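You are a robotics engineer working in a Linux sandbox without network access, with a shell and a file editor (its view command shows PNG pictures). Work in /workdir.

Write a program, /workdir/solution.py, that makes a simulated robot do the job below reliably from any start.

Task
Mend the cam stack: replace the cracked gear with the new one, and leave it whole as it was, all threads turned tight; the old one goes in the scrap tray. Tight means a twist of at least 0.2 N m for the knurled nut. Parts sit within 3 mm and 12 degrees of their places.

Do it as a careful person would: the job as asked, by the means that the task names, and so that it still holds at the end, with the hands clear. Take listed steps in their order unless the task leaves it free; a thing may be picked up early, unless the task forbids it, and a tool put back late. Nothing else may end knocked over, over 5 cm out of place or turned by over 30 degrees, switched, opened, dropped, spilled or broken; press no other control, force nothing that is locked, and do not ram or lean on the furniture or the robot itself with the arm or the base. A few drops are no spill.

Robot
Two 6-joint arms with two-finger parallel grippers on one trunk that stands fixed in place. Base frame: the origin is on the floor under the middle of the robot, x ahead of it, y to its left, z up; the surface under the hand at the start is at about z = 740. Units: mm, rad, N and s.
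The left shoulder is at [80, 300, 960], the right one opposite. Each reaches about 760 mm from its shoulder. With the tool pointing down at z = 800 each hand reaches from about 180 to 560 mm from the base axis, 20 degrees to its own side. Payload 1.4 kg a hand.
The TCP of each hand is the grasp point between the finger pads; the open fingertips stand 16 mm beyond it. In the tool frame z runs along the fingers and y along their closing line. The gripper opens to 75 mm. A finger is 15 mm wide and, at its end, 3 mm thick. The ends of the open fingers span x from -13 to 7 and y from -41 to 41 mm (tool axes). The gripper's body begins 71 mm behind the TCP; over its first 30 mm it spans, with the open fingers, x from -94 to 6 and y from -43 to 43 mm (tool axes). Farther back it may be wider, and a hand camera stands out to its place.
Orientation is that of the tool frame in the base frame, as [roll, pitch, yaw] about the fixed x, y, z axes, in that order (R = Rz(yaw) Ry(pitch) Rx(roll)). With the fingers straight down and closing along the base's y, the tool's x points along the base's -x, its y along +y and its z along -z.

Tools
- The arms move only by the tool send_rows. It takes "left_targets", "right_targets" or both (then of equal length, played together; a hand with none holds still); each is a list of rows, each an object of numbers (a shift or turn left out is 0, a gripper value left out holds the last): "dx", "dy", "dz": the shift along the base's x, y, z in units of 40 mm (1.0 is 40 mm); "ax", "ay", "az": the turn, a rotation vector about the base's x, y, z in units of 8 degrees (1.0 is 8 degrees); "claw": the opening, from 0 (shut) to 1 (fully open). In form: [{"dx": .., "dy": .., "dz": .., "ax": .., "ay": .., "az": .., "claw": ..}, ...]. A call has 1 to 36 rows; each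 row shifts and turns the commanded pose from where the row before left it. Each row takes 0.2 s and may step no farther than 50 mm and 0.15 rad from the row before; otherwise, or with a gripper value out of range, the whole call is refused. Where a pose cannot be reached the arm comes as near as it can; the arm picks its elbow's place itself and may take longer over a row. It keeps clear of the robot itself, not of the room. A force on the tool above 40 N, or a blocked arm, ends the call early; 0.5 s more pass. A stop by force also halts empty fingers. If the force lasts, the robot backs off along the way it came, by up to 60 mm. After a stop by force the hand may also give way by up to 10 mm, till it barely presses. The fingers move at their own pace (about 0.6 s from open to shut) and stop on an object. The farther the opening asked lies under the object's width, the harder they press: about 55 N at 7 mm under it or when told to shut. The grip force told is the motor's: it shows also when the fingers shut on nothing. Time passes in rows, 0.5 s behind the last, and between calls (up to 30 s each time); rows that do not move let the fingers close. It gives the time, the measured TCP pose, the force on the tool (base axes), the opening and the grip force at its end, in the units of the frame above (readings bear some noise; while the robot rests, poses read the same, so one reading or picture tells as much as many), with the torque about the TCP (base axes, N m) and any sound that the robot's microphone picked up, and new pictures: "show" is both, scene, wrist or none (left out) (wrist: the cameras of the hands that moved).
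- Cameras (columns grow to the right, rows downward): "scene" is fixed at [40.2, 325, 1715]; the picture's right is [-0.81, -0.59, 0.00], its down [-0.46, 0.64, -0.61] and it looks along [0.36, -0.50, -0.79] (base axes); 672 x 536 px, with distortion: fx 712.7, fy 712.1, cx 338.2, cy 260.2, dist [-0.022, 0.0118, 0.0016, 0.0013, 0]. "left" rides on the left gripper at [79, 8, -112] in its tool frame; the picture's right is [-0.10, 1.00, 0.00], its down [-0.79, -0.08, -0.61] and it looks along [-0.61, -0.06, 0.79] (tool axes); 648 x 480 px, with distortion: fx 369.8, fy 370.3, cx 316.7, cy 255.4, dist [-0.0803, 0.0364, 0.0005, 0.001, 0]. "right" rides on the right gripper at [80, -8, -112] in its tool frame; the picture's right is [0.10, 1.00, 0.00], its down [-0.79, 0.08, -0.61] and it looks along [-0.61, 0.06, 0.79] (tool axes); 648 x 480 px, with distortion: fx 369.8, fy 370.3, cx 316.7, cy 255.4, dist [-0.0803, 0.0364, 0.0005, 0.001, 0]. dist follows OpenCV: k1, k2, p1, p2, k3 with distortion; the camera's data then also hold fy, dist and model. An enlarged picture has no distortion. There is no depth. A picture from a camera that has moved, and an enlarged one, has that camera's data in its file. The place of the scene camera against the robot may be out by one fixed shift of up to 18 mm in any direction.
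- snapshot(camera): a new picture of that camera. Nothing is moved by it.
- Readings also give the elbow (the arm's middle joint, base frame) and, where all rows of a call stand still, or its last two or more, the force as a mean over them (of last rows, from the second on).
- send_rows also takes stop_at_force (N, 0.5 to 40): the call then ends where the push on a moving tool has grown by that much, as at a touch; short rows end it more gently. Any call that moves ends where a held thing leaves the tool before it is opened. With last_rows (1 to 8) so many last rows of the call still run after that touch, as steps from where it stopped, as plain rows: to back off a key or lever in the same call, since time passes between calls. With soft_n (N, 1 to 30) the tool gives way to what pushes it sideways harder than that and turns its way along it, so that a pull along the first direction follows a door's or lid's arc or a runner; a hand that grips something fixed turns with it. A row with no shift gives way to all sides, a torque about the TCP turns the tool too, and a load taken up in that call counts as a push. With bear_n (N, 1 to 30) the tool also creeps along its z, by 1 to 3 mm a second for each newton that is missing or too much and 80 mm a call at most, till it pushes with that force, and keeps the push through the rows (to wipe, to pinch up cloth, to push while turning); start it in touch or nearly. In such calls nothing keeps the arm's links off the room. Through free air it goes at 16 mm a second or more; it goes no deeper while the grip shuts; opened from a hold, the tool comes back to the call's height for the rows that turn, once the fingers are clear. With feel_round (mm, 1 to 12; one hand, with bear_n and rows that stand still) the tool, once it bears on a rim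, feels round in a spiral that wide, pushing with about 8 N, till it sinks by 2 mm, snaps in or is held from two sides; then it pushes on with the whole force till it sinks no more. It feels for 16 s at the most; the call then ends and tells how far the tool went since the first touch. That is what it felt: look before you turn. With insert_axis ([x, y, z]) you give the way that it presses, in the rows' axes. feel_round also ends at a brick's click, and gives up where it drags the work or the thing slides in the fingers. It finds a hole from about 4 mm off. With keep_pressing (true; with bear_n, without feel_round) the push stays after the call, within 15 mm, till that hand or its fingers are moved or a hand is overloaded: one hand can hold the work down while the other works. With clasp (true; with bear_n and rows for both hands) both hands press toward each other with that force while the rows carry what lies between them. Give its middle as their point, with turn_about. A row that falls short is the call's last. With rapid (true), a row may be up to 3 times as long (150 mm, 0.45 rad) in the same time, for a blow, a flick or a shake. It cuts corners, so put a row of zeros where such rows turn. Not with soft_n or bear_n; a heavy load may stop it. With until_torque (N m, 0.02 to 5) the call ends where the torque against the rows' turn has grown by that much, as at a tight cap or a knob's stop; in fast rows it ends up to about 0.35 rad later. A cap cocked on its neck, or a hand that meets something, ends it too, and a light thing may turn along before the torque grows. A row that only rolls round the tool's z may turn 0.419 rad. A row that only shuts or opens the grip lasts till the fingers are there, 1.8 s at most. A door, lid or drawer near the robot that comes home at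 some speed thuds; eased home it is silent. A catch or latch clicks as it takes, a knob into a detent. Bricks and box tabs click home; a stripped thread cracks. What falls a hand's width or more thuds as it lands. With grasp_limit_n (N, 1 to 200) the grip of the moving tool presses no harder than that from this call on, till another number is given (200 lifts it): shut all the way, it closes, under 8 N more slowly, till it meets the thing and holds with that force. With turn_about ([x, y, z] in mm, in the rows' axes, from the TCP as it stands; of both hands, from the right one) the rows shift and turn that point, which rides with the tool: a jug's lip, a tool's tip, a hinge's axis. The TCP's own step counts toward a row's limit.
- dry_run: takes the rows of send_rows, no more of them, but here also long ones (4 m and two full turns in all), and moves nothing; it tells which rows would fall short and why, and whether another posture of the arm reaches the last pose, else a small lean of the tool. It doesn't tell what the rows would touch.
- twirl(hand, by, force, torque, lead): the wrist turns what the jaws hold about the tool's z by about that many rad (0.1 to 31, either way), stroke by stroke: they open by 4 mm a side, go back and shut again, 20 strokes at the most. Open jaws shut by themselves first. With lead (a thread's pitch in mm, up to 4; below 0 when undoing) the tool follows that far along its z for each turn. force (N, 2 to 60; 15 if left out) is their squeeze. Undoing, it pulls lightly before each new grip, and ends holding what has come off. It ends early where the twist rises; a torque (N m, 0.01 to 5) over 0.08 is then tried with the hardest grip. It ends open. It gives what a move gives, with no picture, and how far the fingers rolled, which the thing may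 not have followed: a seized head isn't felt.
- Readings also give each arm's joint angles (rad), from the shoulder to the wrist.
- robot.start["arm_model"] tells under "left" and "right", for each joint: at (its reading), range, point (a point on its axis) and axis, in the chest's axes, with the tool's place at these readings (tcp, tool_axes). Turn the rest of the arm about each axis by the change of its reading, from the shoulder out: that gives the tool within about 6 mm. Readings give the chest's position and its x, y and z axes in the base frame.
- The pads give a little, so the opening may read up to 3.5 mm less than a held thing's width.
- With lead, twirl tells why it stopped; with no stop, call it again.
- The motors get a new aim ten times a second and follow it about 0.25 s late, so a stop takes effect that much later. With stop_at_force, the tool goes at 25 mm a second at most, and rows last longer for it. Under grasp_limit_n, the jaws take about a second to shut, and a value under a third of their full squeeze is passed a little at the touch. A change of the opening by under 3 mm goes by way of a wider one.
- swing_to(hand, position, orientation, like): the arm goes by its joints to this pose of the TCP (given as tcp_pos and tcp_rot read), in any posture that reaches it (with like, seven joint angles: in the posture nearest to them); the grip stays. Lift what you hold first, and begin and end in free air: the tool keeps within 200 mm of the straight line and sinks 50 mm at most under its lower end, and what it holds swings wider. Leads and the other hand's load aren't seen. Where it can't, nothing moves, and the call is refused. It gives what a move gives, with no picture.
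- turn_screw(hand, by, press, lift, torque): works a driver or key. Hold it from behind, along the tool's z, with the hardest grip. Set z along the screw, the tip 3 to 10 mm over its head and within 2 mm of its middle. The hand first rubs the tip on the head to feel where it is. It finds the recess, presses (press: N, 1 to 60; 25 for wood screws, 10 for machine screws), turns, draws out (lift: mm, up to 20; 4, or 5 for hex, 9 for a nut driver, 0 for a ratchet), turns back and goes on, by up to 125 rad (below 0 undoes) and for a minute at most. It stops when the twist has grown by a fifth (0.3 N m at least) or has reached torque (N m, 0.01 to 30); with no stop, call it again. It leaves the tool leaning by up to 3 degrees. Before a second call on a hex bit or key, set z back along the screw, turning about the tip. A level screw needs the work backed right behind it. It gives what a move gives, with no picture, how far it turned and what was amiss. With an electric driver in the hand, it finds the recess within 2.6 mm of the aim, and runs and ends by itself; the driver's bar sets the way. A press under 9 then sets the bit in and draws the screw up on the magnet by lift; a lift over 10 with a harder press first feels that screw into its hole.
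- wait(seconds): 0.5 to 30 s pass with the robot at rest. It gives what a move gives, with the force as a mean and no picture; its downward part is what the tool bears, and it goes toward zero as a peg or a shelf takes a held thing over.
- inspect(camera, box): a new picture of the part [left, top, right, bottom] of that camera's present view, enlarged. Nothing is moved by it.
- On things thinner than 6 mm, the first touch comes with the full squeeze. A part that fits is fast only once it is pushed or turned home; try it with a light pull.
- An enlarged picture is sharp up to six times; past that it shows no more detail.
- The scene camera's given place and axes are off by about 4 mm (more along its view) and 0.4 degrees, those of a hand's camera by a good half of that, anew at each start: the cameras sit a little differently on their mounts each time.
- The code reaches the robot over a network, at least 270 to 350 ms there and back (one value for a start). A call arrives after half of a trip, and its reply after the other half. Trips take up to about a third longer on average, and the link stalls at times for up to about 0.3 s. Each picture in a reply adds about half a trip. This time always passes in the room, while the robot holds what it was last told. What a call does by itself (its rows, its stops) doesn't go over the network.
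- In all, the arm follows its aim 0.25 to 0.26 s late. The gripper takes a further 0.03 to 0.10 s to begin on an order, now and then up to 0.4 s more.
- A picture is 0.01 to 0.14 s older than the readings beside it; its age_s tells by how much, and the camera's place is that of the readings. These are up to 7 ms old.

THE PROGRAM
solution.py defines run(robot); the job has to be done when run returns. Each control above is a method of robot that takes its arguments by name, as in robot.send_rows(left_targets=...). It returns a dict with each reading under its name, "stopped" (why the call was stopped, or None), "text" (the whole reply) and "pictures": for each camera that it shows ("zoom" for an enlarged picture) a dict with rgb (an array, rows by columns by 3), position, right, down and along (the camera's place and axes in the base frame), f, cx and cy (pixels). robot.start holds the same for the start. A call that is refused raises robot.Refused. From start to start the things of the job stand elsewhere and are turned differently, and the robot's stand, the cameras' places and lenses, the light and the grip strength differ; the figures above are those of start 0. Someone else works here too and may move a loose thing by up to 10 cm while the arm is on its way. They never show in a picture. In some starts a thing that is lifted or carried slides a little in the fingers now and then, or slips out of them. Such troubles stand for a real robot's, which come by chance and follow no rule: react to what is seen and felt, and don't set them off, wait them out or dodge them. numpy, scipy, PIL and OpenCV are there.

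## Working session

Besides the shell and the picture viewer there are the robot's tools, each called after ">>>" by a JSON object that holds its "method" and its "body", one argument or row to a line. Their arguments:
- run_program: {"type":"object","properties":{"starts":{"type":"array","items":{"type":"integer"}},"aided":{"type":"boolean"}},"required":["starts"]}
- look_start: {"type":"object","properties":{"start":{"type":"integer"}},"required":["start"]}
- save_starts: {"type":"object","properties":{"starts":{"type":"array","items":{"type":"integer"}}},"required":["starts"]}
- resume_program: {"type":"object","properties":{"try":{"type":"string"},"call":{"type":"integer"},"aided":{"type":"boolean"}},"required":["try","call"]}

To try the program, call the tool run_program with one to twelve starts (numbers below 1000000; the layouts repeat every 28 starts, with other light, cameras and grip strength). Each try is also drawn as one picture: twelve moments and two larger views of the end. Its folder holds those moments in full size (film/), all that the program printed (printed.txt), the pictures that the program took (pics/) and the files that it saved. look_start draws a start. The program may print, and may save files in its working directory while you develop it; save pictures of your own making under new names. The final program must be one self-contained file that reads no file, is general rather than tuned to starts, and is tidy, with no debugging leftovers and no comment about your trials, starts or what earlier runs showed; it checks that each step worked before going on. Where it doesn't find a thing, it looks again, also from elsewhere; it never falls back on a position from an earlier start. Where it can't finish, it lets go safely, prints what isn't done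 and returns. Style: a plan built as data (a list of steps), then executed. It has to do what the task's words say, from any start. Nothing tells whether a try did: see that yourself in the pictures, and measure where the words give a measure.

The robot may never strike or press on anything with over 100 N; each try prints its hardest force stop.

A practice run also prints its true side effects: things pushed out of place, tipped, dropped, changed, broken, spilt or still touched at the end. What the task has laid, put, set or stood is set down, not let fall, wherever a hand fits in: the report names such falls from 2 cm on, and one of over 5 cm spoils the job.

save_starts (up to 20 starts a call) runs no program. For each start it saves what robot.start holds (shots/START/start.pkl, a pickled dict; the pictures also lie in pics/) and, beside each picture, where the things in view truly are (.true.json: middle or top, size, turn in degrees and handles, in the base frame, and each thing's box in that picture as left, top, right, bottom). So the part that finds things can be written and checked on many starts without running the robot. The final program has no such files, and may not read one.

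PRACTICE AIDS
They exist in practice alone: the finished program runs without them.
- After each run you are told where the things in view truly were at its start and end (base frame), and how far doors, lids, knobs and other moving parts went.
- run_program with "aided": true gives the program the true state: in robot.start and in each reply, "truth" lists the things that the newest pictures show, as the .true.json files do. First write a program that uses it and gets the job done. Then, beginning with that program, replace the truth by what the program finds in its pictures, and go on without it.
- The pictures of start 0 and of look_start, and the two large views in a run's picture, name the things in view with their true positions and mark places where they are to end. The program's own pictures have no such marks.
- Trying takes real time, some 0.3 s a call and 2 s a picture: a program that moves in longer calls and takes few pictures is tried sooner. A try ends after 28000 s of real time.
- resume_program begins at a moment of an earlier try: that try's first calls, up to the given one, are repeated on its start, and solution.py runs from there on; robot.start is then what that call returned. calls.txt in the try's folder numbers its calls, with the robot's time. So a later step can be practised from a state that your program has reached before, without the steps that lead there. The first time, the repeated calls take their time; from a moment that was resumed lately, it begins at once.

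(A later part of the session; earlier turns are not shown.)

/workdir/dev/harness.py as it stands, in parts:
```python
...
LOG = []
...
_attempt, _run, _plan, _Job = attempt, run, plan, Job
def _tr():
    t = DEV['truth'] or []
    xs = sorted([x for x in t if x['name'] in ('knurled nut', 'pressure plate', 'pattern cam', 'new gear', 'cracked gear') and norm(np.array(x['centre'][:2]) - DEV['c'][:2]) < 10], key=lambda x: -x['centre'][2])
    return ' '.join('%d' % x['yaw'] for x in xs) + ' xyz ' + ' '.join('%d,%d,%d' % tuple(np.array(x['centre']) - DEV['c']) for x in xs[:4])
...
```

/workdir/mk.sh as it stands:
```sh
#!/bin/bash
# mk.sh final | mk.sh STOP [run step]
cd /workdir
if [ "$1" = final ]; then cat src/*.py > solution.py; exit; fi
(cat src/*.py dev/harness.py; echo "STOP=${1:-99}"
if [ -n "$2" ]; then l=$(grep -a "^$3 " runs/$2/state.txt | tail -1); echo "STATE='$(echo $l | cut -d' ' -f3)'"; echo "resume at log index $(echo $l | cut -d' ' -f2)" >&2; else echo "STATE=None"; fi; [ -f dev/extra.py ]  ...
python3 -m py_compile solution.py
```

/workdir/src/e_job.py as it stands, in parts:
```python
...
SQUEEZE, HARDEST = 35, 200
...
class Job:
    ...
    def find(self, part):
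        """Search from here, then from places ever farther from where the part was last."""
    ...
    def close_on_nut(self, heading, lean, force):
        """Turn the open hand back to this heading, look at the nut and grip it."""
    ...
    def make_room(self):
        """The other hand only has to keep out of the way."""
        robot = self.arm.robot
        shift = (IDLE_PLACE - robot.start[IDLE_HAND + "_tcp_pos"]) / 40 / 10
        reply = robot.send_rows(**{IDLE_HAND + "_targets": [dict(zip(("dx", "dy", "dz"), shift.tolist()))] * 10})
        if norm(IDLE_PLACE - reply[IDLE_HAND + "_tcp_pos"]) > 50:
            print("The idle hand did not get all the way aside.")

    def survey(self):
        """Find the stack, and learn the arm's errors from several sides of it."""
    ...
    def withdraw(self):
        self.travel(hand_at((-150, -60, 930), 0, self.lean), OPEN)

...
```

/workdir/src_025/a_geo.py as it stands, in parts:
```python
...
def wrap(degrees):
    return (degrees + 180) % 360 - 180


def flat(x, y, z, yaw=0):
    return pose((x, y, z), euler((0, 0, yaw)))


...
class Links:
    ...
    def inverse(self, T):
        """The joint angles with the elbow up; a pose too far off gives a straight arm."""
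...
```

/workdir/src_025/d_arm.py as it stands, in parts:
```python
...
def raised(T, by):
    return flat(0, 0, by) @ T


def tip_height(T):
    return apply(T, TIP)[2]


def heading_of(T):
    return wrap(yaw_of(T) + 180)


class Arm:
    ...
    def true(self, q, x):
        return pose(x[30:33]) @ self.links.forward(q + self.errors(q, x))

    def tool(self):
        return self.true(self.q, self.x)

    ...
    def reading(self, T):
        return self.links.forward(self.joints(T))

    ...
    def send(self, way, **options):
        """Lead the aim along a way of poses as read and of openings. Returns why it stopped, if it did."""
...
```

>>> {"method": "run_program", "body": {
  "starts": [0,1,2,3,4,5],
  "aided": true
}}

```text
start 0: the program ran to its end; ended at 355 s after 260 calls; force stops 0; side effects: none; picture: runs/026_start0/film.png
truly, at the start (base frame, mm): new gear middle [368.0, -72.0, 748.0], turned 138.0 degrees; pattern cam middle [464.0, -130.0, 795.0], turned -90.0 degrees; pattern cam middle [464.0, -131.0, 805.0], turned -90.0 degrees; pattern cam middle [464.0, -130.0, 815.0], turned -90.0 degrees; pattern cam middle [464.0, -130.0, 825.0], turned -90.0 degrees; pattern cam middle [464.0, -130.0, 835.0], turned -90.0 degrees; pattern cam middle [464.0, -131.0, 845.0], turned -90.0 degrees; pressure plate middle [464.0, -130.0, 854.0], turned -90.0 degrees; knurled nut middle [464.0, -130.0, 865.0], turned -90.0 degrees; cracked gear middle [464.0, -130.0, 782.0], turned -90.0 degrees; scrap top [488.0, 38.0, 744.0], turned -65.0 degrees; top end bell middle [449.0, 250.0, 764.0], turned -90.0 degrees; thick washer middle [419.0, 143.0, 744.0], turned -90.0 degrees; thick washer middle [474.0, 143.0, 744.0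], turned -90.0 degrees; thumb nut middle [549.0, 310.0, 747.0], turned -90.0 degrees; thumb nut middle [549.0, 250.0, 747.0], turned -90.0 degrees
truly, at the end (base frame, mm): new gear middle [368.0, -72.0, 748.0], turned 138.0 degrees; pattern cam middle [464.0, -130.0, 795.0], turned -91.0 degrees; pattern cam middle [464.0, -132.0, 805.0], turned -92.0 degrees; pattern cam middle [464.0, -130.0, 815.0], turned -93.0 degrees; pattern cam middle [464.0, -131.0, 825.0], turned -103.0 degrees; pattern cam middle [464.0, -131.0, 835.0], turned -103.0 degrees; pattern cam middle [464.0, -131.0, 845.0], turned -103.0 degrees; pressure plate middle [464.0, -130.0, 854.0], turned -140.0 degrees; knurled nut middle [464.0, -130.0, 864.0], turned -170.0 degrees; cracked gear middle [464.0, -130.0, 782.0], turned -91.0 degrees; scrap top [488.0, 38.0, 744.0], turned -65.0 degrees; top end bell middle [449.0, 250.0, 764.0], turned -90.0 degrees; scrap tray middle [488.0, 38.0, 751.0], turned -65.0 degrees; thick washer middle [419.0, 143.0, 744.0], turned -90.0 degrees; thumb nut middle [549.0, 310.0, 747.0], turned -90.0 degrees; studded end bell middle [424.0, 565.0, 800.0], turned -90.0 degrees
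START -90 -90 -90 -90
RAMP 1 0.9 -0.08/0 -0.08/0 -0.12/1 -0.12/2 -0.10/3 -0.11/4 -0.15/5 -0.09/6 | -84 -90 -90 -90 h 35.9
VARIANT 1
STOP stopped in row 9 (right hand): the torque grew by the amount asked; the commanded pose is now the measured one -0.11 -52 -100 -99 -100
RAMP -1 0.35 -0.03/0 0.03/0 0.09/-1 0.13/-1 0.15/-2 0.11/-3 0.12/-4 0.09/-5 0.11/-6 0.11/-7 0.14/-8 0.12/-9 0.09/-10 0.16/-11 0.14/-12 0.11/-13 0.13/-14 0.16/-15 0.14/-16 0.14/-17 0.13/-18 0.16/-19 0.14/-20 | -72 -107 -102 -102 h 39.2
RAMP 1 0.9 -0.05/0 -0.09/1 -0.17/2 -0.11/3 -0.11/4 | -68 -106 -101 -101 h 33.6
RAMP -1 0.25 0.04/-1 0.12/-1 0.11/-2 0.14/-3 0.16/-4 0.13/-4 0.16/-5 0.15/-7 0.11/-8 0.11/-9 0.11/-10 0.17/-11 0.13/-12 0.16/-13 0.14/-13 0.15/-15 0.15/-15 0.15/-17 0.15/-17 0.15/-18 0.11/-19 0.15/-20 0.15/-21 0.14/-22 0.18/-23 0.14/-24 0.18/-25 0.16/-26 0.18/-27 0.18/-28 0.15/-29 0.09/-30 | -98 -116 -104 -104 h 1.6
RAMP 1 0.9 -0.05/0 -0.08/1 -0.09/2 -0.14/3 -0.14/4 | -94 -114 -103 -103 h 34.1
RAMP -1 0.45 0.01/0 0.11/-1 0.12/-1 0.15/-2 0.15/-3 0.13/-4 0.18/-5 0.13/-6 0.12/-7 0.13/-8 0.14/-9 0.20/-10 0.17/-11 0.11/-12 0.14/-13 0.14/-14 0.16/-15 0.15/-16 0.15/-17 0.17/-18 0.13/-19 0.18/-20 0.19/-21 0.16/-22 0.14/-23 0.15/-24 0.15/-25 0.14/-26 0.20/-27 0.14/-28 0.18/-29 0.15/-30 | -124 -124 -104 -104 h 0.2
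RAMP 1 0.9 -0.02/1 -0.10/1 -0.10/2 -0.10/3 -0.14/4 | -120 -122 -103 -103 h 34.0
RAMP -1 0.6 0.05/0 0.08/-1 0.14/-1 0.13/-2 0.12/-3 0.14/-4 0.12/-5 0.15/-6 0.11/-7 0.12/-8 0.16/-9 0.17/-10 0.11/-11 0.20/-12 0.16/-13 0.17/-14 0.19/-15 0.17/-16 0.14/-17 0.19/-18 0.17/-19 0.18/-20 0.14/-21 0.13/-22 0.16/-23 0.14/-24 0.19/-25 0.16/-26 0.16/-27 0.14/-28 0.16/-29 0.15/-30 | -150 -132 -104 -104 h 0.3
RAMP 1 0.9 -0.05/0 -0.10/1 -0.10/2 -0.10/2 -0.10/3 -0.11/4 | -145 -130 -103 -103 h 35.0
RAMP -1 1.2 0.09/0 0.11/0 0.13/-1 0.13/-2 0.21/-3 0.14/-4 0.16/-5 0.13/-6 0.16/-7 0.15/-8 0.17/-9 0.13/-10 0.16/-11 0.18/-12 0.18/-13 0.16/-14 0.12/-14 0.17/-15 0.17/-16 0.16/-17 0.20/-19 0.12/-19 0.19/-20 0.12/-22 0.17/-22 0.16/-23 0.17/-24 0.15/-25 0.13/-27 0.15/-28 0.19/-28 0.15/-29 0.19/-30 | -175 -142 -104 -104 h -0.5
RAMP 1 0.9 -0.06/0 -0.10/1 -0.05/1 -0.11/2 -0.11/3 -0.11/4 | -170 -140 -103 -103 h 35.5
END t 354 wall 926

start 1: the program ran to its end; ended at 371 s after 259 calls; force stops 0; side effects: none; picture: runs/026_start1/film.png
truly, at the start (base frame, mm): new gear middle [535.0, -254.0, 748.0], turned -25.0 degrees; pattern cam middle [464.0, -130.0, 795.0], turned -90.0 degrees; pattern cam middle [464.0, -131.0, 805.0], turned -90.0 degrees; pattern cam middle [464.0, -130.0, 815.0], turned -90.0 degrees; pattern cam middle [464.0, -130.0, 825.0], turned -90.0 degrees; pattern cam middle [464.0, -130.0, 835.0], turned -90.0 degrees; pattern cam middle [464.0, -131.0, 845.0], turned -90.0 degrees; pressure plate middle [464.0, -130.0, 854.0], turned -90.0 degrees; knurled nut middle [464.0, -130.0, 865.0], turned -90.0 degrees; cracked gear middle [464.0, -130.0, 782.0], turned -90.0 degrees; scrap top [427.0, 23.0, 744.0], turned -14.0 degrees; top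 end bell middle [449.0, 250.0, 764.0], turned -90.0 degrees; thick washer middle [419.0, 143.0, 744.0], turned -90.0 degrees; thick washer middle [474.0, 143.0, 744.0], turned -90.0 degrees; thumb nut middle [549.0, 310.0, 747.0], turned -90.0 degrees; thumb nut middle [549.0, 250.0, 747.0], turned -90.0 degrees
truly, at the end (base frame, mm): new gear middle [535.0, -254.0, 748.0], turned -25.0 degrees; pattern cam middle [464.0, -130.0, 795.0], turned -91.0 degrees; pattern cam middle [464.0, -132.0, 805.0], turned -92.0 degrees; pattern cam middle [464.0, -130.0, 815.0], turned -93.0 degrees; pattern cam middle [464.0, -131.0, 825.0], turned -103.0 degrees; pattern cam middle [464.0, -131.0, 835.0], turned -103.0 degrees; pattern cam middle [464.0, -131.0, 845.0], turned -103.0 degrees; pressure plate middle [464.0, -130.0, 853.0], turned -139.0 degrees; knurled nut middle [464.0, -130.0, 864.0], turned 176.0 degrees; cracked gear middle [464.0, -130.0, 782.0], turned -91.0 degrees; scrap top [427.0, 23.0, 744.0], turned -14.0 degrees; scrap tray middle [427.0, 23.0, 751.0], turned -14.0 degrees; top end bell middle [449.0, 250.0, 764.0], turned -90.0 degrees; thick washer middle [419.0, 143.0, 744.0], turned -90.0 degrees; thumb nut middle [549.0, 310.0, 747.0], turned -90.0 degrees; studded end bell middle [424.0, 565.0, 800.0], turned -90.0 degrees
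START -90 -90 -90 -90
RAMP 1 0.9 -0.11/0 -0.10/1 -0.13/1 -0.12/2 -0.12/3 -0.12/4 -0.15/5 -0.14/6 | -84 -90 -90 -90 h 36.0
VARIANT 1
STOP stopped in row 10 (right hand): the torque grew by the amount asked; the commanded pose is now the measured one -0.07 -63 -98 -99 -99
RAMP -1 0.35 0.01/0 0.09/0 0.08/-1 0.13/-1 0.12/-2 0.10/-3 0.09/-4 0.10/-5 0.14/-6 0.08/-7 0.18/-8 0.14/-9 0.14/-10 0.09/-11 0.15/-12 0.16/-13 0.14/-14 0.15/-15 0.12/-16 0.10/-17 0.12/-18 0.17/-19 0.11/-20 | -83 -105 -102 -101 h 28.3
RAMP 1 0.9 -0.10/0 -0.09/1 -0.14/2 -0.13/2 -0.12/3 -0.14/4 | -79 -103 -100 -100 h 34.9
RAMP -1 0.25 0.05/0 0.09/-1 0.11/-1 0.13/-2 0.13/-3 0.14/-4 0.15/-5 0.15/-6 0.17/-7 0.16/-8 0.15/-9 0.12/-10 0.14/-11 0.14/-12 0.13/-13 0.14/-14 0.13/-15 0.12/-16 0.16/-17 0.13/-18 0.15/-19 0.12/-19 0.15/-21 0.11/-21 0.11/-22 0.12/-23 0.14/-24 0.10/-25 0.14/-26 0.17/-27 0.14/-28 0.18/-29 0.17/-30 | -108 -114 -104 -104 h -0.6
RAMP 1 0.9 -0.06/0 -0.08/1 -0.13/2 -0.11/3 -0.15/3 -0.11/5 | -103 -112 -102 -103 h 35.4
RAMP -1 0.45 0.01/0 0.08/-1 0.06/-2 0.17/-3 0.11/-3 0.19/-4 0.13/-5 0.15/-6 0.17/-7 0.17/-8 0.14/-10 0.08/-11 0.11/-11 0.17/-12 0.16/-13 0.15/-14 0.13/-15 0.12/-16 0.15/-17 0.21/-18 0.09/-19 0.16/-20 0.18/-21 0.17/-22 0.14/-23 0.16/-24 0.16/-25 0.15/-26 0.18/-27 0.18/-28 0.19/-29 0.20/-29 0.19/-31 | -134 -122 -105 -104 h -0.6
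RAMP 1 0.9 -0.07/1 -0.08/1 -0.10/2 -0.13/3 -0.17/4 | -130 -120 -103 -103 h 34.3
RAMP -1 0.6 0.08/0 0.12/0 0.10/-1 0.19/-2 0.14/-3 0.13/-4 0.15/-5 0.13/-6 0.09/-7 0.15/-8 0.16/-9 0.14/-10 0.15/-11 0.16/-12 0.13/-13 0.19/-14 0.15/-15 0.17/-16 0.15/-17 0.18/-18 0.15/-19 0.14/-20 0.18/-21 0.16/-22 0.13/-23 0.18/-24 0.12/-25 0.14/-25 0.17/-27 0.18/-28 0.17/-29 0.12/-30 | -160 -132 -104 -104 h 0.7
RAMP 1 0.9 -0.06/1 -0.09/1 -0.12/2 -0.15/3 -0.13/4 | -156 -129 -103 -103 h 33.8
RAMP -1 1.2 0.05/0 0.06/0 0.11/-1 0.11/-2 0.13/-3 0.13/-4 0.17/-5 0.14/-6 0.12/-7 0.15/-8 0.16/-9 0.17/-10 0.19/-11 0.13/-12 0.14/-13 0.15/-14 0.14/-15 0.18/-16 0.17/-17 0.14/-18 0.17/-19 0.15/-20 0.14/-21 0.12/-22 0.13/-23 0.19/-24 0.20/-25 0.16/-26 0.15/-27 0.17/-28 0.14/-29 0.10/-30 | 174 -141 -104 -104 h 0.5
RAMP 1 0.9 0.00/0 -0.16/1 -0.10/2 -0.09/3 -0.08/4 | 178 -139 -103 -103 h 34.4
END t 371 wall 936

start 2: the program ran to its end; ended at 328 s after 248 calls; force stops 0; side effects: none; picture: runs/026_start2/film.png
truly, at the start (base frame, mm): new gear middle [569.0, -164.0, 748.0], turned 24.0 degrees; pattern cam middle [464.0, -80.0, 795.0], turned -90.0 degrees; pattern cam middle [464.0, -81.0, 805.0], turned -90.0 degrees; pattern cam middle [464.0, -80.0, 815.0], turned -90.0 degrees; pattern cam middle [464.0, -80.0, 825.0], turned -90.0 degrees; pattern cam middle [464.0, -80.0, 835.0], turned -90.0 degrees; pattern cam middle [464.0, -81.0, 845.0], turned -90.0 degrees; pressure plate middle [464.0, -80.0, 854.0], turned -90.0 degrees; knurled nut middle [464.0, -80.0, 865.0], turned -90.0 degrees; cracked gear middle [464.0, -80.0, 782.0], turned -90.0 degrees; scrap top [514.0, 73.0, 744.0], turned -97.0 degrees; top end bell middle [449.0, 300.0, 764.0],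 turned -90.0 degrees; thick washer middle [419.0, 193.0, 744.0], turned -90.0 degrees; thick washer middle [474.0, 193.0, 744.0], turned -90.0 degrees; thumb nut middle [549.0, 300.0, 747.0], turned -90.0 degrees; brush cartridge middle [549.0, 240.0, 750.0], turned -90.0 degrees
truly, at the end (base frame, mm): new gear middle [569.0, -164.0, 748.0], turned 24.0 degrees; pattern cam middle [464.0, -80.0, 795.0], turned -90.0 degrees; pattern cam middle [464.0, -81.0, 805.0], turned -90.0 degrees; pattern cam middle [464.0, -80.0, 815.0], turned -90.0 degrees; pattern cam middle [464.0, -80.0, 825.0], turned -90.0 degrees; pattern cam middle [464.0, -80.0, 835.0], turned -90.0 degrees; pattern cam middle [464.0, -81.0, 845.0], turned -90.0 degrees; pressure plate middle [464.0, -80.0, 853.0], turned -91.0 degrees; knurled nut middle [464.0, -80.0, 864.0], turned -160.0 degrees; cracked gear middle [464.0, -80.0, 782.0], turned -90.0 degrees; scrap top [514.0, 73.0, 744.0], turned -97.0 degrees; top end bell middle [449.0, 300.0, 764.0], turned -90.0 degrees; thick washer middle [419.0, 193.0, 744.0], turned -90.0 degrees; scrap tray middle [514.0, 73.0, 751.0], turned -97.0 degrees; thick washer middle [474.0, 193.0, 744.0], turned -90.0 degrees; thumb nut middle [549.0, 360.0, 747.0], turned -90.0 degrees
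START -90 -90 -90 -90
RAMP 1 0.9 -0.06/0 -0.11/1 -0.10/1 -0.10/2 -0.12/3 -0.08/4 -0.12/6 | -84 -90 -90 -90 h 35.2
VARIANT 0
RAMP -1 0.25 0.09/0 0.11/-1 0.14/-2 0.15/-3 0.12/-4 0.18/-5 0.18/-6 0.14/-7 0.17/-8 0.13/-9 0.18/-10 0.12/-11 0.18/-12 0.13/-13 0.21/-14 0.16/-15 0.23/-15 0.16/-16 0.12/-17 0.16/-18 0.14/-20 0.16/-21 0.15/-22 0.12/-22 0.17/-23 0.18/-24 0.16/-25 0.16/-27 0.12/-28 0.12/-28 0.15/-29 0.20/-30 | -114 -91 -91 -91 h -0.5
RAMP 1 0.9 -0.05/0 -0.09/0 -0.11/1 -0.16/2 -0.14/3 -0.15/4 | -110 -90 -90 -90 h 34.7
RAMP -1 0.45 0.05/0 0.11/0 0.14/-1 0.16/-2 0.19/-3 0.17/-4 0.20/-5 0.20/-5 0.19/-6 0.18/-8 0.14/-9 0.16/-10 0.15/-10 0.16/-11 0.14/-12 0.14/-13 0.22/-14 0.19/-15 0.14/-16 0.18/-17 0.18/-18 0.20/-19 0.21/-20 0.18/-21 0.21/-22 0.18/-23 0.13/-24 0.20/-25 0.16/-26 0.15/-27 0.16/-28 0.17/-29 0.19/-30 | -140 -92 -91 -91 h -1.0
RAMP 1 0.9 -0.10/0 -0.07/0 -0.09/1 -0.09/2 -0.12/3 -0.07/4 | -136 -91 -90 -90 h 34.6
RAMP -1 0.6 0.08/0 0.13/-1 0.08/-1 0.16/-2 0.13/-3 0.20/-4 0.15/-5 0.13/-6 0.16/-7 0.18/-8 0.19/-9 0.20/-10 0.18/-11 0.16/-12 0.19/-13 0.16/-14 0.11/-15 0.11/-16 0.18/-17 0.17/-18 0.17/-18 0.17/-19 0.18/-20 0.16/-21 0.22/-22 0.13/-23 0.22/-24 0.18/-25 0.19/-26 0.31/-27 0.20/-28 0.27/-29 0.37/-29 0.46/-29 0.53/-29 0.56/-29 0.58/-29 0.48/-29 0.45/-29 0.52/-29 0.47/-29 0.51/-29 0.56/-29 0.58/-29 0.57/-29 | -165 -92 -91 -91 h -10.8
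RAMP 1 0.9 -0.06/0 -0.09/1 -0.10/2 -0.11/2 -0.13/3 -0.18/4 | -161 -92 -90 -90 h 34.5
RAMP -1 1.2 0.06/0 0.13/0 0.19/-1 0.17/-2 0.12/-3 0.14/-4 0.30/-4 0.46/-4 0.53/-4 0.57/-4 0.63/-4 0.61/-4 0.64/-4 0.67/-4 0.71/-4 0.73/-4 0.73/-4 0.77/-4 0.78/-4 0.79/-4 0.73/-4 0.70/-4 0.69/-4 0.57/-4 0.63/-4 0.52/-4 0.55/-4 0.55/-4 0.57/-4 0.61/-4 0.62/-4 0.67/-4 0.66/-4 0.66/-4 0.70/-4 0.69/-4 0.66/-4 0.65/-4 0.64/-4 0.60/-4 0.68/-4 0.68/-4 0.65/-4 0.71/-4 0.71/-4 | -165 -92 -90 -90 h -9.7
RAMP 1 0.9 -0.07/0 -0.12/1 -0.10/2 -0.17/3 -0.25/3 -0.17/5 | -160 -91 -90 -90 h 34.6
END t 328 wall 964

start 3: the program ran to its end; ended at 361 s after 264 calls; force stops 0; side effects: none; picture: runs/026_start3/film.png
truly, at the start (base frame, mm): new gear middle [351.0, -78.0, 748.0], turned 30.0 degrees; pattern cam middle [464.0, -80.0, 795.0], turned -90.0 degrees; pattern cam middle [464.0, -81.0, 805.0], turned -90.0 degrees; pattern cam middle [464.0, -80.0, 815.0], turned -90.0 degrees; pattern cam middle [464.0, -80.0, 825.0], turned -90.0 degrees; pattern cam middle [464.0, -80.0, 835.0], turned -90.0 degrees; pattern cam middle [464.0, -81.0, 845.0], turned -90.0 degrees; pressure plate middle [464.0, -80.0, 854.0], turned -90.0 degrees; knurled nut middle [464.0, -80.0, 865.0], turned -90.0 degrees; cracked gear middle [464.0, -80.0, 782.0], turned -90.0 degrees; scrap top [520.0, 93.0, 744.0], turned 103.0 degrees; top end bell middle [449.0, 300.0, 764.0], turned -90.0 degrees; thick washer middle [419.0, 193.0, 744.0], turned -90.0 degrees; thick washer middle [474.0, 193.0, 744.0], turned -90.0 degrees; thumb nut middle [549.0, 300.0, 747.0], turned -90.0 degrees; brush cartridge middle [549.0, 240.0, 750.0], turned -90.0 degrees
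truly, at the end (base frame, mm): new gear middle [351.0, -78.0, 748.0], turned 30.0 degrees; pattern cam middle [464.0, -80.0, 795.0], turned -91.0 degrees; pattern cam middle [464.0, -82.0, 805.0], turned -92.0 degrees; pattern cam middle [464.0, -80.0, 815.0], turned -93.0 degrees; pattern cam middle [464.0, -81.0, 825.0], turned -103.0 degrees; pattern cam middle [464.0, -80.0, 835.0], turned -103.0 degrees; pattern cam middle [464.0, -81.0, 845.0], turned -103.0 degrees; pressure plate middle [464.0, -80.0, 854.0], turned -137.0 degrees; knurled nut middle [464.0, -80.0, 864.0], turned -171.0 degrees; cracked gear middle [464.0, -80.0, 782.0], turned -91.0 degrees; scrap top [520.0, 93.0, 744.0], turned 103.0 degrees; top end bell middle [449.0, 300.0, 764.0], turned -90.0 degrees; thick washer middle [419.0, 193.0, 744.0], turned -90.0 degrees; thick washer middle [474.0, 193.0, 744.0], turned -90.0 degrees; scrap tray middle [520.0, 93.0, 751.0], turned 103.0 degrees; thumb nut middle [549.0, 360.0, 747.0], turned -90.0 degrees
START -90 -90 -90 -90
RAMP 1 0.9 -0.05/0 -0.07/1 -0.15/2 -0.12/2 -0.09/3 -0.10/4 -0.11/5 -0.12/6 | -84 -90 -90 -90 h 36.1
VARIANT 1
STOP stopped in row 9 (right hand): the torque grew by the amount asked; the commanded pose is now the measured one -0.13 -50 -97 -98 -98
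RAMP -1 0.35 0.05/0 0.07/-1 0.09/-2 0.13/-2 0.13/-3 0.16/-4 0.11/-5 0.12/-6 0.15/-7 0.13/-8 0.13/-9 0.13/-10 0.17/-11 0.11/-12 0.10/-13 0.11/-14 0.14/-15 0.17/-15 0.12/-16 0.16/-18 0.10/-18 0.14/-20 | -70 -104 -101 -101 h 40.8
RAMP 1 0.9 -0.08/0 -0.06/1 -0.14/2 -0.11/3 -0.11/4 | -66 -102 -100 -100 h 33.8
RAMP -1 0.25 0.08/0 0.12/-1 0.12/-1 0.13/-2 0.16/-3 0.11/-4 0.12/-6 0.12/-6 0.12/-7 0.11/-8 0.13/-9 0.11/-10 0.12/-11 0.10/-12 0.15/-13 0.14/-14 0.11/-15 0.17/-17 0.10/-17 0.12/-18 0.13/-19 0.15/-20 0.14/-21 0.15/-22 0.20/-23 0.14/-24 0.12/-25 0.12/-26 0.14/-27 0.16/-28 0.13/-29 0.12/-31 | -97 -114 -104 -104 h -0.5
RAMP 1 0.9 -0.05/1 -0.10/1 -0.10/2 -0.11/3 -0.11/4 | -93 -112 -103 -103 h 33.8
RAMP -1 0.45 0.07/0 0.11/-1 0.12/-2 0.17/-3 0.10/-3 0.16/-4 0.15/-5 0.15/-7 0.15/-7 0.11/-8 0.14/-9 0.11/-10 0.14/-11 0.15/-12 0.09/-13 0.13/-14 0.13/-15 0.15/-16 0.16/-17 0.16/-18 0.17/-19 0.21/-20 0.16/-21 0.16/-22 0.18/-23 0.16/-24 0.16/-25 0.13/-26 0.15/-27 0.14/-28 0.15/-29 0.17/-30 | -123 -121 -104 -104 h 0.0
RAMP 1 0.9 -0.10/0 -0.11/1 -0.09/2 -0.09/3 -0.11/4 | -119 -119 -103 -103 h 34.3
RAMP -1 0.6 0.11/0 0.09/-1 0.09/-2 0.15/-3 0.11/-3 0.12/-4 0.13/-5 0.17/-6 0.17/-7 0.17/-8 0.14/-9 0.15/-10 0.17/-11 0.13/-12 0.12/-13 0.15/-14 0.15/-14 0.18/-15 0.14/-16 0.14/-17 0.16/-18 0.16/-20 0.15/-21 0.14/-22 0.14/-22 0.11/-23 0.17/-24 0.18/-25 0.14/-26 0.14/-27 0.16/-28 0.15/-29 0.16/-30 | -149 -130 -104 -104 h -1.0
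RAMP 1 0.9 -0.01/0 -0.08/1 -0.11/2 -0.10/2 -0.13/4 | -145 -128 -103 -103 h 34.2
RAMP -1 1.2 0.01/0 0.10/-1 0.07/-2 0.10/-2 0.15/-3 0.15/-4 0.17/-5 0.13/-6 0.12/-7 0.16/-8 0.15/-9 0.12/-10 0.15/-11 0.15/-12 0.17/-13 0.20/-14 0.18/-15 0.16/-15 0.17/-17 0.15/-17 0.17/-18 0.14/-19 0.12/-20 0.15/-22 0.13/-23 0.17/-24 0.12/-24 0.17/-25 0.14/-26 0.15/-27 0.13/-28 0.18/-29 0.15/-30 | -175 -140 -104 -104 h -0.8
RAMP 1 0.9 -0.07/0 -0.08/1 -0.11/2 -0.11/2 -0.11/3 -0.14/4 | -171 -137 -103 -103 h 35.2
END t 360 wall 963

start 4: the program ran to its end; ended at 351 s after 253 calls; force stops 0; side effects: none; picture: runs/026_start4/film.png
truly, at the start (base frame, mm): new gear middle [402.0, 39.0, 748.0], turned 121.0 degrees; pattern cam middle [464.0, -80.0, 795.0], turned -90.0 degrees; pattern cam middle [464.0, -81.0, 805.0], turned -90.0 degrees; pattern cam middle [464.0, -80.0, 815.0], turned -90.0 degrees; pattern cam middle [464.0, -80.0, 825.0], turned -90.0 degrees; pattern cam middle [464.0, -80.0, 835.0], turned -90.0 degrees; pattern cam middle [464.0, -81.0, 845.0], turned -90.0 degrees; pressure plate middle [464.0, -80.0, 854.0], turned -90.0 degrees; knurled nut middle [464.0, -80.0, 865.0], turned -90.0 degrees; cracked gear middle [464.0, -80.0, 782.0], turned -90.0 degrees; scrap top [577.0, 101.0, 744.0], turned -83.0 degrees; thick washer middle [419.0, 193.0, 744.0], turned -90.0 degrees; thick washer middle [474.0, 193.0, 744.0], turned -90.0 degrees; top end bell middle [449.0, 300.0, 764.0], turned -90.0 degrees; brush cartridge middle [549.0, 185.0, 750.0], turned -90.0 degrees; brush cartridge middle [549.0, 240.0, 750.0], turned -90.0 degrees
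truly, at the end (base frame, mm): new gear middle [402.0, 39.0, 748.0], turned 121.0 degrees; pattern cam middle [464.0, -80.0, 795.0], turned -90.0 degrees; pattern cam middle [464.0, -81.0, 805.0], turned -90.0 degrees; pattern cam middle [464.0, -80.0, 815.0], turned -90.0 degrees; pattern cam middle [464.0, -80.0, 825.0], turned -90.0 degrees; pattern cam middle [464.0, -80.0, 835.0], turned -90.0 degrees; pattern cam middle [464.0, -81.0, 845.0], turned -90.0 degrees; pressure plate middle [464.0, -80.0, 853.0], turned -91.0 degrees; knurled nut middle [464.0, -80.0, 864.0], turned -161.0 degrees; cracked gear middle [464.0, -80.0, 782.0], turned -90.0 degrees; scrap top [577.0, 101.0, 744.0], turned -83.0 degrees; top end bell middle [449.0, 300.0, 764.0], turned -90.0 degrees; thick washer middle [419.0, 193.0, 744.0], turned -90.0 degrees; thick washer middle [474.0, 193.0, 744.0], turned -90.0 degrees; thumb nut middle [549.0, 360.0, 747.0], turned -90.0 degrees; thumb nut middle [549.0, 300.0, 747.0], turned -90.0 degrees
START -90 -90 -90 -90
RAMP 1 0.9 -0.05/0 -0.08/1 -0.09/1 -0.11/2 -0.18/3 -0.12/4 -0.08/5 -0.10/6 | -84 -90 -90 -90 h 36.3
VARIANT 0
RAMP -1 0.25 0.08/0 0.11/0 0.12/-1 0.14/-2 0.16/-3 0.13/-4 0.17/-5 0.13/-6 0.19/-7 0.14/-8 0.13/-9 0.11/-10 0.16/-11 0.12/-12 0.15/-13 0.15/-14 0.16/-15 0.17/-16 0.21/-17 0.14/-18 0.19/-19 0.10/-20 0.15/-21 0.17/-22 0.14/-23 0.13/-24 0.12/-25 0.16/-25 0.04/-26 0.16/-27 0.17/-28 0.18/-29 0.11/-30 | -114 -91 -91 -91 h -0.8
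RAMP 1 0.9 -0.01/0 -0.12/0 -0.11/1 -0.14/2 -0.17/3 -0.14/4 | -110 -90 -90 -90 h 34.4
RAMP -1 0.45 0.08/0 0.11/-1 0.14/-1 0.14/-2 0.21/-3 0.15/-4 0.17/-5 0.20/-6 0.20/-7 0.12/-8 0.13/-9 0.14/-10 0.13/-11 0.18/-12 0.15/-13 0.16/-14 0.18/-14 0.20/-16 0.15/-17 0.18/-17 0.22/-18 0.18/-19 0.21/-20 0.20/-21 0.20/-22 0.15/-23 0.21/-24 0.13/-25 0.14/-26 0.19/-26 0.18/-27 0.21/-28 0.18/-29 0.12/-30 | -140 -92 -91 -91 h -2.2
RAMP 1 0.9 -0.04/0 -0.05/1 -0.09/1 -0.10/2 -0.11/3 -0.17/4 | -136 -91 -90 -90 h 35.0
RAMP -1 0.6 0.08/0 0.11/0 0.13/-1 0.14/-2 0.19/-3 0.17/-4 0.15/-5 0.19/-6 0.18/-7 0.17/-8 0.15/-8 0.16/-9 0.23/-10 0.19/-11 0.19/-12 0.20/-14 0.16/-14 0.18/-15 0.17/-17 0.16/-17 0.15/-18 0.15/-19 0.17/-20 0.23/-21 0.17/-22 0.21/-23 0.16/-24 0.22/-25 0.22/-26 0.21/-27 0.21/-28 0.22/-29 0.44/-29 0.54/-29 0.56/-29 0.55/-29 0.54/-29 0.48/-29 0.56/-29 0.50/-29 0.55/-29 0.57/-29 0.59/-29 0.61/-29 | -165 -92 -91 -91 h -9.7
RAMP 1 0.9 -0.07/0 -0.10/1 -0.13/2 -0.15/2 -0.13/3 -0.16/4 | -161 -92 -90 -90 h 34.5
RAMP -1 1.2 0.04/0 0.10/0 0.13/0 0.14/-1 0.17/-2 0.16/-3 0.29/-4 0.40/-4 0.41/-4 0.45/-4 0.44/-4 0.53/-4 0.47/-4 0.43/-4 0.47/-4 0.53/-4 0.59/-4 0.62/-4 0.51/-4 0.52/-4 0.51/-4 0.52/-4 0.41/-4 0.41/-4 0.41/-4 0.38/-4 0.44/-4 0.48/-4 0.50/-4 0.51/-4 0.45/-4 0.62/-4 0.62/-4 0.62/-4 0.61/-4 0.56/-4 0.54/-4 0.52/-4 0.56/-4 0.52/-4 0.59/-4 0.63/-4 0.60/-4 0.58/-4 0.59/-4 | -165 -92 -90 -90 h -10.3
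RAMP 1 0.9 -0.02/0 -0.12/1 -0.14/1 -0.15/2 -0.18/3 -0.13/4 | -161 -91 -90 -90 h 34.6
END t 350 wall 1057

start 5: the program ran to its end; ended at 379 s after 267 calls; force stops 0; side effects: none; picture: runs/026_start5/film.png
truly, at the start (base frame, mm): new gear middle [316.0, 49.0, 748.0], turned 124.0 degrees; pattern cam middle [464.0, -80.0, 795.0], turned -90.0 degrees; pattern cam middle [464.0, -81.0, 805.0], turned -90.0 degrees; pattern cam middle [464.0, -80.0, 815.0], turned -90.0 degrees; pattern cam middle [464.0, -80.0, 825.0], turned -90.0 degrees; pattern cam middle [464.0, -80.0, 835.0], turned -90.0 degrees; pattern cam middle [464.0, -81.0, 845.0], turned -90.0 degrees; pressure plate middle [464.0, -80.0, 854.0], turned -90.0 degrees; knurled nut middle [464.0, -80.0, 865.0], turned -90.0 degrees; cracked gear middle [464.0, -80.0, 782.0], turned -90.0 degrees; scrap top [532.0, 90.0, 744.0], turned -116.0 degrees; top end bell middle [449.0, 300.0, 764.0], turned -90.0 degrees; thick washer middle [419.0, 193.0, 744.0], turned -90.0 degrees; thick washer middle [474.0, 193.0, 744.0], turned -90.0 degrees; thumb nut middle [549.0, 300.0, 747.0], turned -90.0 degrees; brush cartridge middle [549.0, 240.0, 750.0], turned -90.0 degrees
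truly, at the end (base frame, mm): new gear middle [316.0, 49.0, 748.0], turned 124.0 degrees; pattern cam middle [464.0, -80.0, 795.0], turned -91.0 degrees; pattern cam middle [464.0, -82.0, 805.0], turned -92.0 degrees; pattern cam middle [464.0, -80.0, 815.0], turned -93.0 degrees; pattern cam middle [464.0, -81.0, 825.0], turned -103.0 degrees; pattern cam middle [464.0, -81.0, 835.0], turned -103.0 degrees; pattern cam middle [464.0, -81.0, 845.0], turned -103.0 degrees; pressure plate middle [464.0, -80.0, 854.0], turned -136.0 degrees; knurled nut middle [464.0, -80.0, 864.0], turned -166.0 degrees; cracked gear middle [464.0, -80.0, 782.0], turned -91.0 degrees; scrap top [532.0, 90.0, 744.0], turned -116.0 degrees; top end bell middle [449.0, 300.0, 764.0], turned -90.0 degrees; thick washer middle [419.0, 193.0, 744.0], turned -90.0 degrees; thick washer middle [474.0, 193.0, 744.0], turned -90.0 degrees; thumb nut middle [549.0, 360.0, 747.0], turned -90.0 degrees; scrap tray middle [532.0, 90.0, 751.0], turned -116.0 degrees
START -90 -90 -90 -90
RAMP 1 0.9 -0.07/0 -0.08/1 -0.08/1 -0.12/2 -0.11/3 -0.09/4 -0.13/5 -0.14/6 | -84 -90 -90 -90 h 36.2
VARIANT 1
STOP stopped in row 8 (right hand): the torque grew by the amount asked; the commanded pose is now the measured one -0.07 -47 -96 -98 -98
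RAMP -1 0.35 0.01/0 0.12/-1 0.12/-1 0.13/-2 0.07/-3 0.11/-4 0.11/-5 0.18/-6 0.10/-7 0.13/-8 0.13/-9 0.11/-10 0.06/-11 0.09/-11 0.09/-13 0.13/-14 0.12/-15 0.15/-16 0.11/-16 0.11/-17 0.12/-18 0.14/-19 0.12/-20 | -67 -103 -101 -100 h 43.4
RAMP 1 0.9 -0.06/0 -0.07/1 -0.09/1 -0.10/2 -0.10/3 -0.11/4 | -63 -101 -99 -99 h 34.4
RAMP -1 0.25 0.06/0 0.09/0 0.08/-1 0.15/-2 0.16/-3 0.10/-4 0.14/-5 0.12/-6 0.11/-7 0.11/-8 0.12/-9 0.17/-10 0.13/-11 0.05/-12 0.12/-13 0.13/-14 0.10/-15 0.12/-16 0.16/-17 0.13/-18 0.11/-19 0.13/-20 0.14/-21 0.15/-22 0.16/-23 0.17/-23 0.14/-25 0.15/-26 0.14/-26 0.12/-27 0.16/-28 0.13/-29 0.12/-30 | -93 -112 -104 -103 h -0.9
RAMP 1 0.9 -0.06/1 -0.12/1 -0.05/2 -0.13/3 -0.09/4 | -90 -111 -103 -103 h 33.8
RAMP -1 0.45 0.06/0 0.09/-1 0.14/-1 0.15/-2 0.06/-3 0.13/-4 0.10/-5 0.12/-6 0.14/-7 0.11/-8 0.11/-9 0.16/-10 0.13/-11 0.12/-12 0.12/-13 0.11/-14 0.14/-15 0.14/-16 0.16/-17 0.20/-18 0.15/-19 0.15/-20 0.16/-21 0.14/-22 0.16/-23 0.16/-24 0.17/-25 0.16/-26 0.16/-27 0.12/-28 0.14/-29 0.15/-30 | -120 -121 -104 -104 h 0.1
RAMP 1 0.9 -0.09/0 -0.05/1 -0.11/1 -0.09/3 -0.13/3 -0.13/4 | -116 -118 -103 -103 h 35.5
RAMP -1 0.6 0.04/-1 0.08/-1 0.10/-2 0.15/-3 0.12/-4 0.13/-5 0.17/-6 0.13/-7 0.16/-8 0.12/-9 0.13/-9 0.16/-10 0.12/-11 0.14/-12 0.16/-13 0.14/-14 0.16/-15 0.17/-16 0.17/-17 0.16/-18 0.12/-19 0.15/-20 0.10/-21 0.17/-22 0.16/-23 0.16/-24 0.10/-25 0.12/-26 0.13/-27 0.09/-28 0.15/-29 0.15/-30 | -145 -128 -104 -104 h -0.1
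RAMP 1 0.9 -0.04/1 -0.05/1 -0.11/2 -0.11/3 -0.09/4 | -141 -126 -103 -103 h 34.3
RAMP -1 1.2 0.03/-1 0.11/-1 0.09/-2 0.12/-3 0.17/-4 0.13/-5 0.14/-5 0.17/-6 0.11/-7 0.15/-8 0.17/-9 0.15/-10 0.17/-11 0.14/-12 0.18/-13 0.14/-14 0.22/-15 0.15/-16 0.17/-17 0.16/-18 0.15/-19 0.17/-20 0.16/-21 0.16/-22 0.14/-23 0.13/-24 0.14/-25 0.16/-26 0.14/-27 0.13/-28 0.13/-29 0.18/-30 | -171 -138 -104 -104 h 0.6
RAMP 1 0.9 -0.05/1 -0.08/1 -0.08/2 -0.12/3 -0.10/4 | -167 -136 -103 -103 h 34.1
END t 379 wall 982
```

```bash
cd /workdir && grep -a "^TIGHT" runs/02[25]_*/out.txt | cut -c1-120; cat > dev/extra.py <<'E'
def _yaws():
    return _tr().split(' xyz')[0].split()[:4]
def ramp(job, sign, limit, moved=5, steps=25, size=3.0):
    arm = job.arm; y0 = float(_yaws()[0]); out = []
    for k in range(steps):
        T = arm.true(arm.links.inverse(arm.aim), arm.x)
        with contextlib.redirect_stdout(io.StringIO()):
            arm.send([arm.reading(flat(0, 0, 0, sign * size) @ T)])
        y = float(_yaws()[0]); out.append('%.2f/%d%s' % (arm.twist, wrap(y - y0), LOG[-1]['r'].get('heard', '')))
        if abs(arm.twist) > limit or abs(wrap(y - y0)) >= moved: break
    print('RAMP', sign, limit, ' '.join(out[:4] + ['..'] + out[-5:] if len(out) > 10 else out), '|', *_yaws(), 'h %.1f Fz %.0f' % (heading_of(arm.tool()), LOG[-1]['r']['right_ft_force'][2]))
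def regrip(job, h=100, dz=0):
    job.close_on_nut(h, 8, HARDEST)
    if dz: job.arm.send([raised(job.arm.aim, dz)])
    print('GRIP dz', dz, 'tip z %.1f' % tip_height(job.arm.tool()))
def _run(robot):
    job = Job(robot); job.make_room(); job.survey(); arm = job.arm
    g = [t for t in robot.start['truth'] if t['name'] == 'new gear'][0]['centre'][0]
    v = {368: 0, 535: 0, 569: 1, 351: 1, 402: 2, 316: 2}[int(g)]
    print('VARIANT', v)
    if v == 0:
        regrip(job, 100, -6); ramp(job, -1, 0.45, 100, 35)
        regrip(job, 100, 6); ramp(job, -1, 0.45, 170, 55)
        regrip(job, 100, 0); ramp(job, -1, 0.45, 170, 55)
    else:
        job.find(job.new); job.find(job.tray)
        for s in ((job.unscrew,), (job.set_aside, job.nut), (job.fit, job.nut)): _attempt(job, 'x', *s)
        if v == 2:
            stroke = Job.stroke
            Job.stroke = lambda job, a, b, lean, push, **o: stroke(job, a, b, lean, 2 if 'until_torque' in o else push, **o)
        _attempt(job, 'x', job.tighten)
        regrip(job, 100, 0); ramp(job, -1, 0.45, 170, 55)
        regrip(job, 100, 6); ramp(job, -1, 0.45, 170, 55)
        regrip(job, 0, 0); ramp(job, 1, 0.9, 8)
        regrip(job, 100, 0); ramp(job, -1, 0.45, 170, 55)
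    arm.send([41]); job.withdraw()
E
./mk.sh 99
```

```text
runs/022_start57/out.txt:TIGHT -101 -79 -90 -90 -90 -90 -90 -90 -90 xyz 0,0,865 0,0,854 0,-1,845 0,0,835
runs/022_start58/out.txt:TIGHT -12 -137 -108 -100 -94 -92 -92 -91 -91 xyz 0,0,864 0,0,854 0,-1,845 0,0,835
runs/022_start58/out.txt:TIGHT -12 -128 -96 -96 -90 -90 -91 -90 -91 xyz 0,0,864 0,0,854 0,-1,845 0,0,835
runs/022_start60/out.txt:TIGHT -120 -82 -90 -90 -90 -90 -90 -90 -90 xyz 0,0,865 0,0,854 0,-1,845 0,0,835
runs/022_start63/out.txt:TIGHT -108 -83 -90 -90 -90 -90 -90 -90 -90 xyz 0,0,865 0,0,854 0,-1,845 0,0,835
runs/022_start64/out.txt:TIGHT -117 -85 -90 -90 -90 -90 -91 -90 -90 xyz 0,0,865 0,0,854 0,-1,845 0,0,835
runs/022_start65/out.txt:TIGHT -109 -75 -90 -90 -90 -90 -90 -90 -90 xyz 0,0,865 0,0,854 0,-1,845 0,1,835
runs/022_start68/out.txt:TIGHT -107 -84 -90 -90 -90 -90 -90 -90 -90 xyz 0,0,865 0,0,854 0,0,845 0,1,835
runs/022_start69/out.txt:TIGHT -110 -86 -90 -90 -90 -90 -90 -90 -91 xyz 0,0,865 0,0,854 0,-1,845 0,1,835
runs/022_start73/out.txt:TIGHT -66 -87 -90 -90 -90 -90 -90 -90 -90 xyz 0,0,865 0,0,854 0,-1,845 0,0,835
runs/022_start76/out.txt:TIGHT -113 -82 -90 -91 -90 -90 -90 -90 -91 xyz 0,0,865 0,0,854 0,-1,845 0,0,835
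runs/025_start100/out.txt:TIGHT -113 -77 -90 -90 -90 -90 -91 -90 -90 xyz 0,0,865 0,0,854 0,-1,845 0,0,835
runs/025_start102/out.txt:TIGHT -103 -82 -90 -90 -90 -90 -90 -90 -90 xyz 0,0,865 0,0,854 1,-1,845 0,0,835
runs/025_start103/out.txt:TIGHT 21 164 -108 -102 -97 -95 -93 -92 -92 xyz 0,0,864 0,0,854 0,-2,845 0,0,835
runs/025_start103/out.txt:TIGHT 21 172 -96 -96 -92 -92 -91 -91 -92 xyz 0,0,864 0,0,854 0,-1,845 0,0,835
runs/025_start107/out.txt:TIGHT 71 135 -108 -102 -93 -92 -92 -92 -91 xyz 0,0,864 0,0,853 0,-2,845 0,0,835
runs/025_start84/out.txt:TIGHT -105 -72 -90 -90 -89 -89 -90 -90 -90 xyz 0,0,865 0,0,854 0,0,845 0,1,835
runs/025_start87/out.txt:TIGHT -110 -81 -90 -90 -90 -90 -90 -90 -90 xyz 0,0,865 0,0,854 1,-1,845 0,0,835
runs/025_start89/out.txt:TIGHT 4 -75 -90 -90 -90 -90 -90 -90 -91 xyz 0,0,865 0,0,854 0,-1,845 0,0,835
runs/025_start90/out.txt:TIGHT -77 -80 -90 -90 -90 -90 -90 -90 -90 xyz 0,0,865 0,0,854 0,-1,845 0,0,835
runs/025_start94/out.txt:TIGHT 85 -140 -108 -102 -94 -92 -92 -91 -92 xyz 0,0,864 0,0,854 0,-2,845 0,0,835
runs/025_start94/out.txt:TIGHT 85 -132 -96 -96 -91 -91 -91 -91 -92 xyz 0,0,864 0,0,854 0,-1,845 0,0,835
runs/025_start95/out.txt:TIGHT -64 -74 -90 -90 -90 -90 -89 -90 -90 xyz 0,0,865 0,0,854 0,-1,845 0,0,835
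runs/025_start98/out.txt:TIGHT -67 -77 -91 -90 -90 -90 -90 -90 -90 xyz 0,0,865 0,0,854 0,-1,845 0,0,835
runs/025_start99/out.txt:TIGHT 115 -81 -90 -90 -90 -90 -90 -90 -90 xyz 0,0,865 0,0,854 0,-1,845 0,0,835
```

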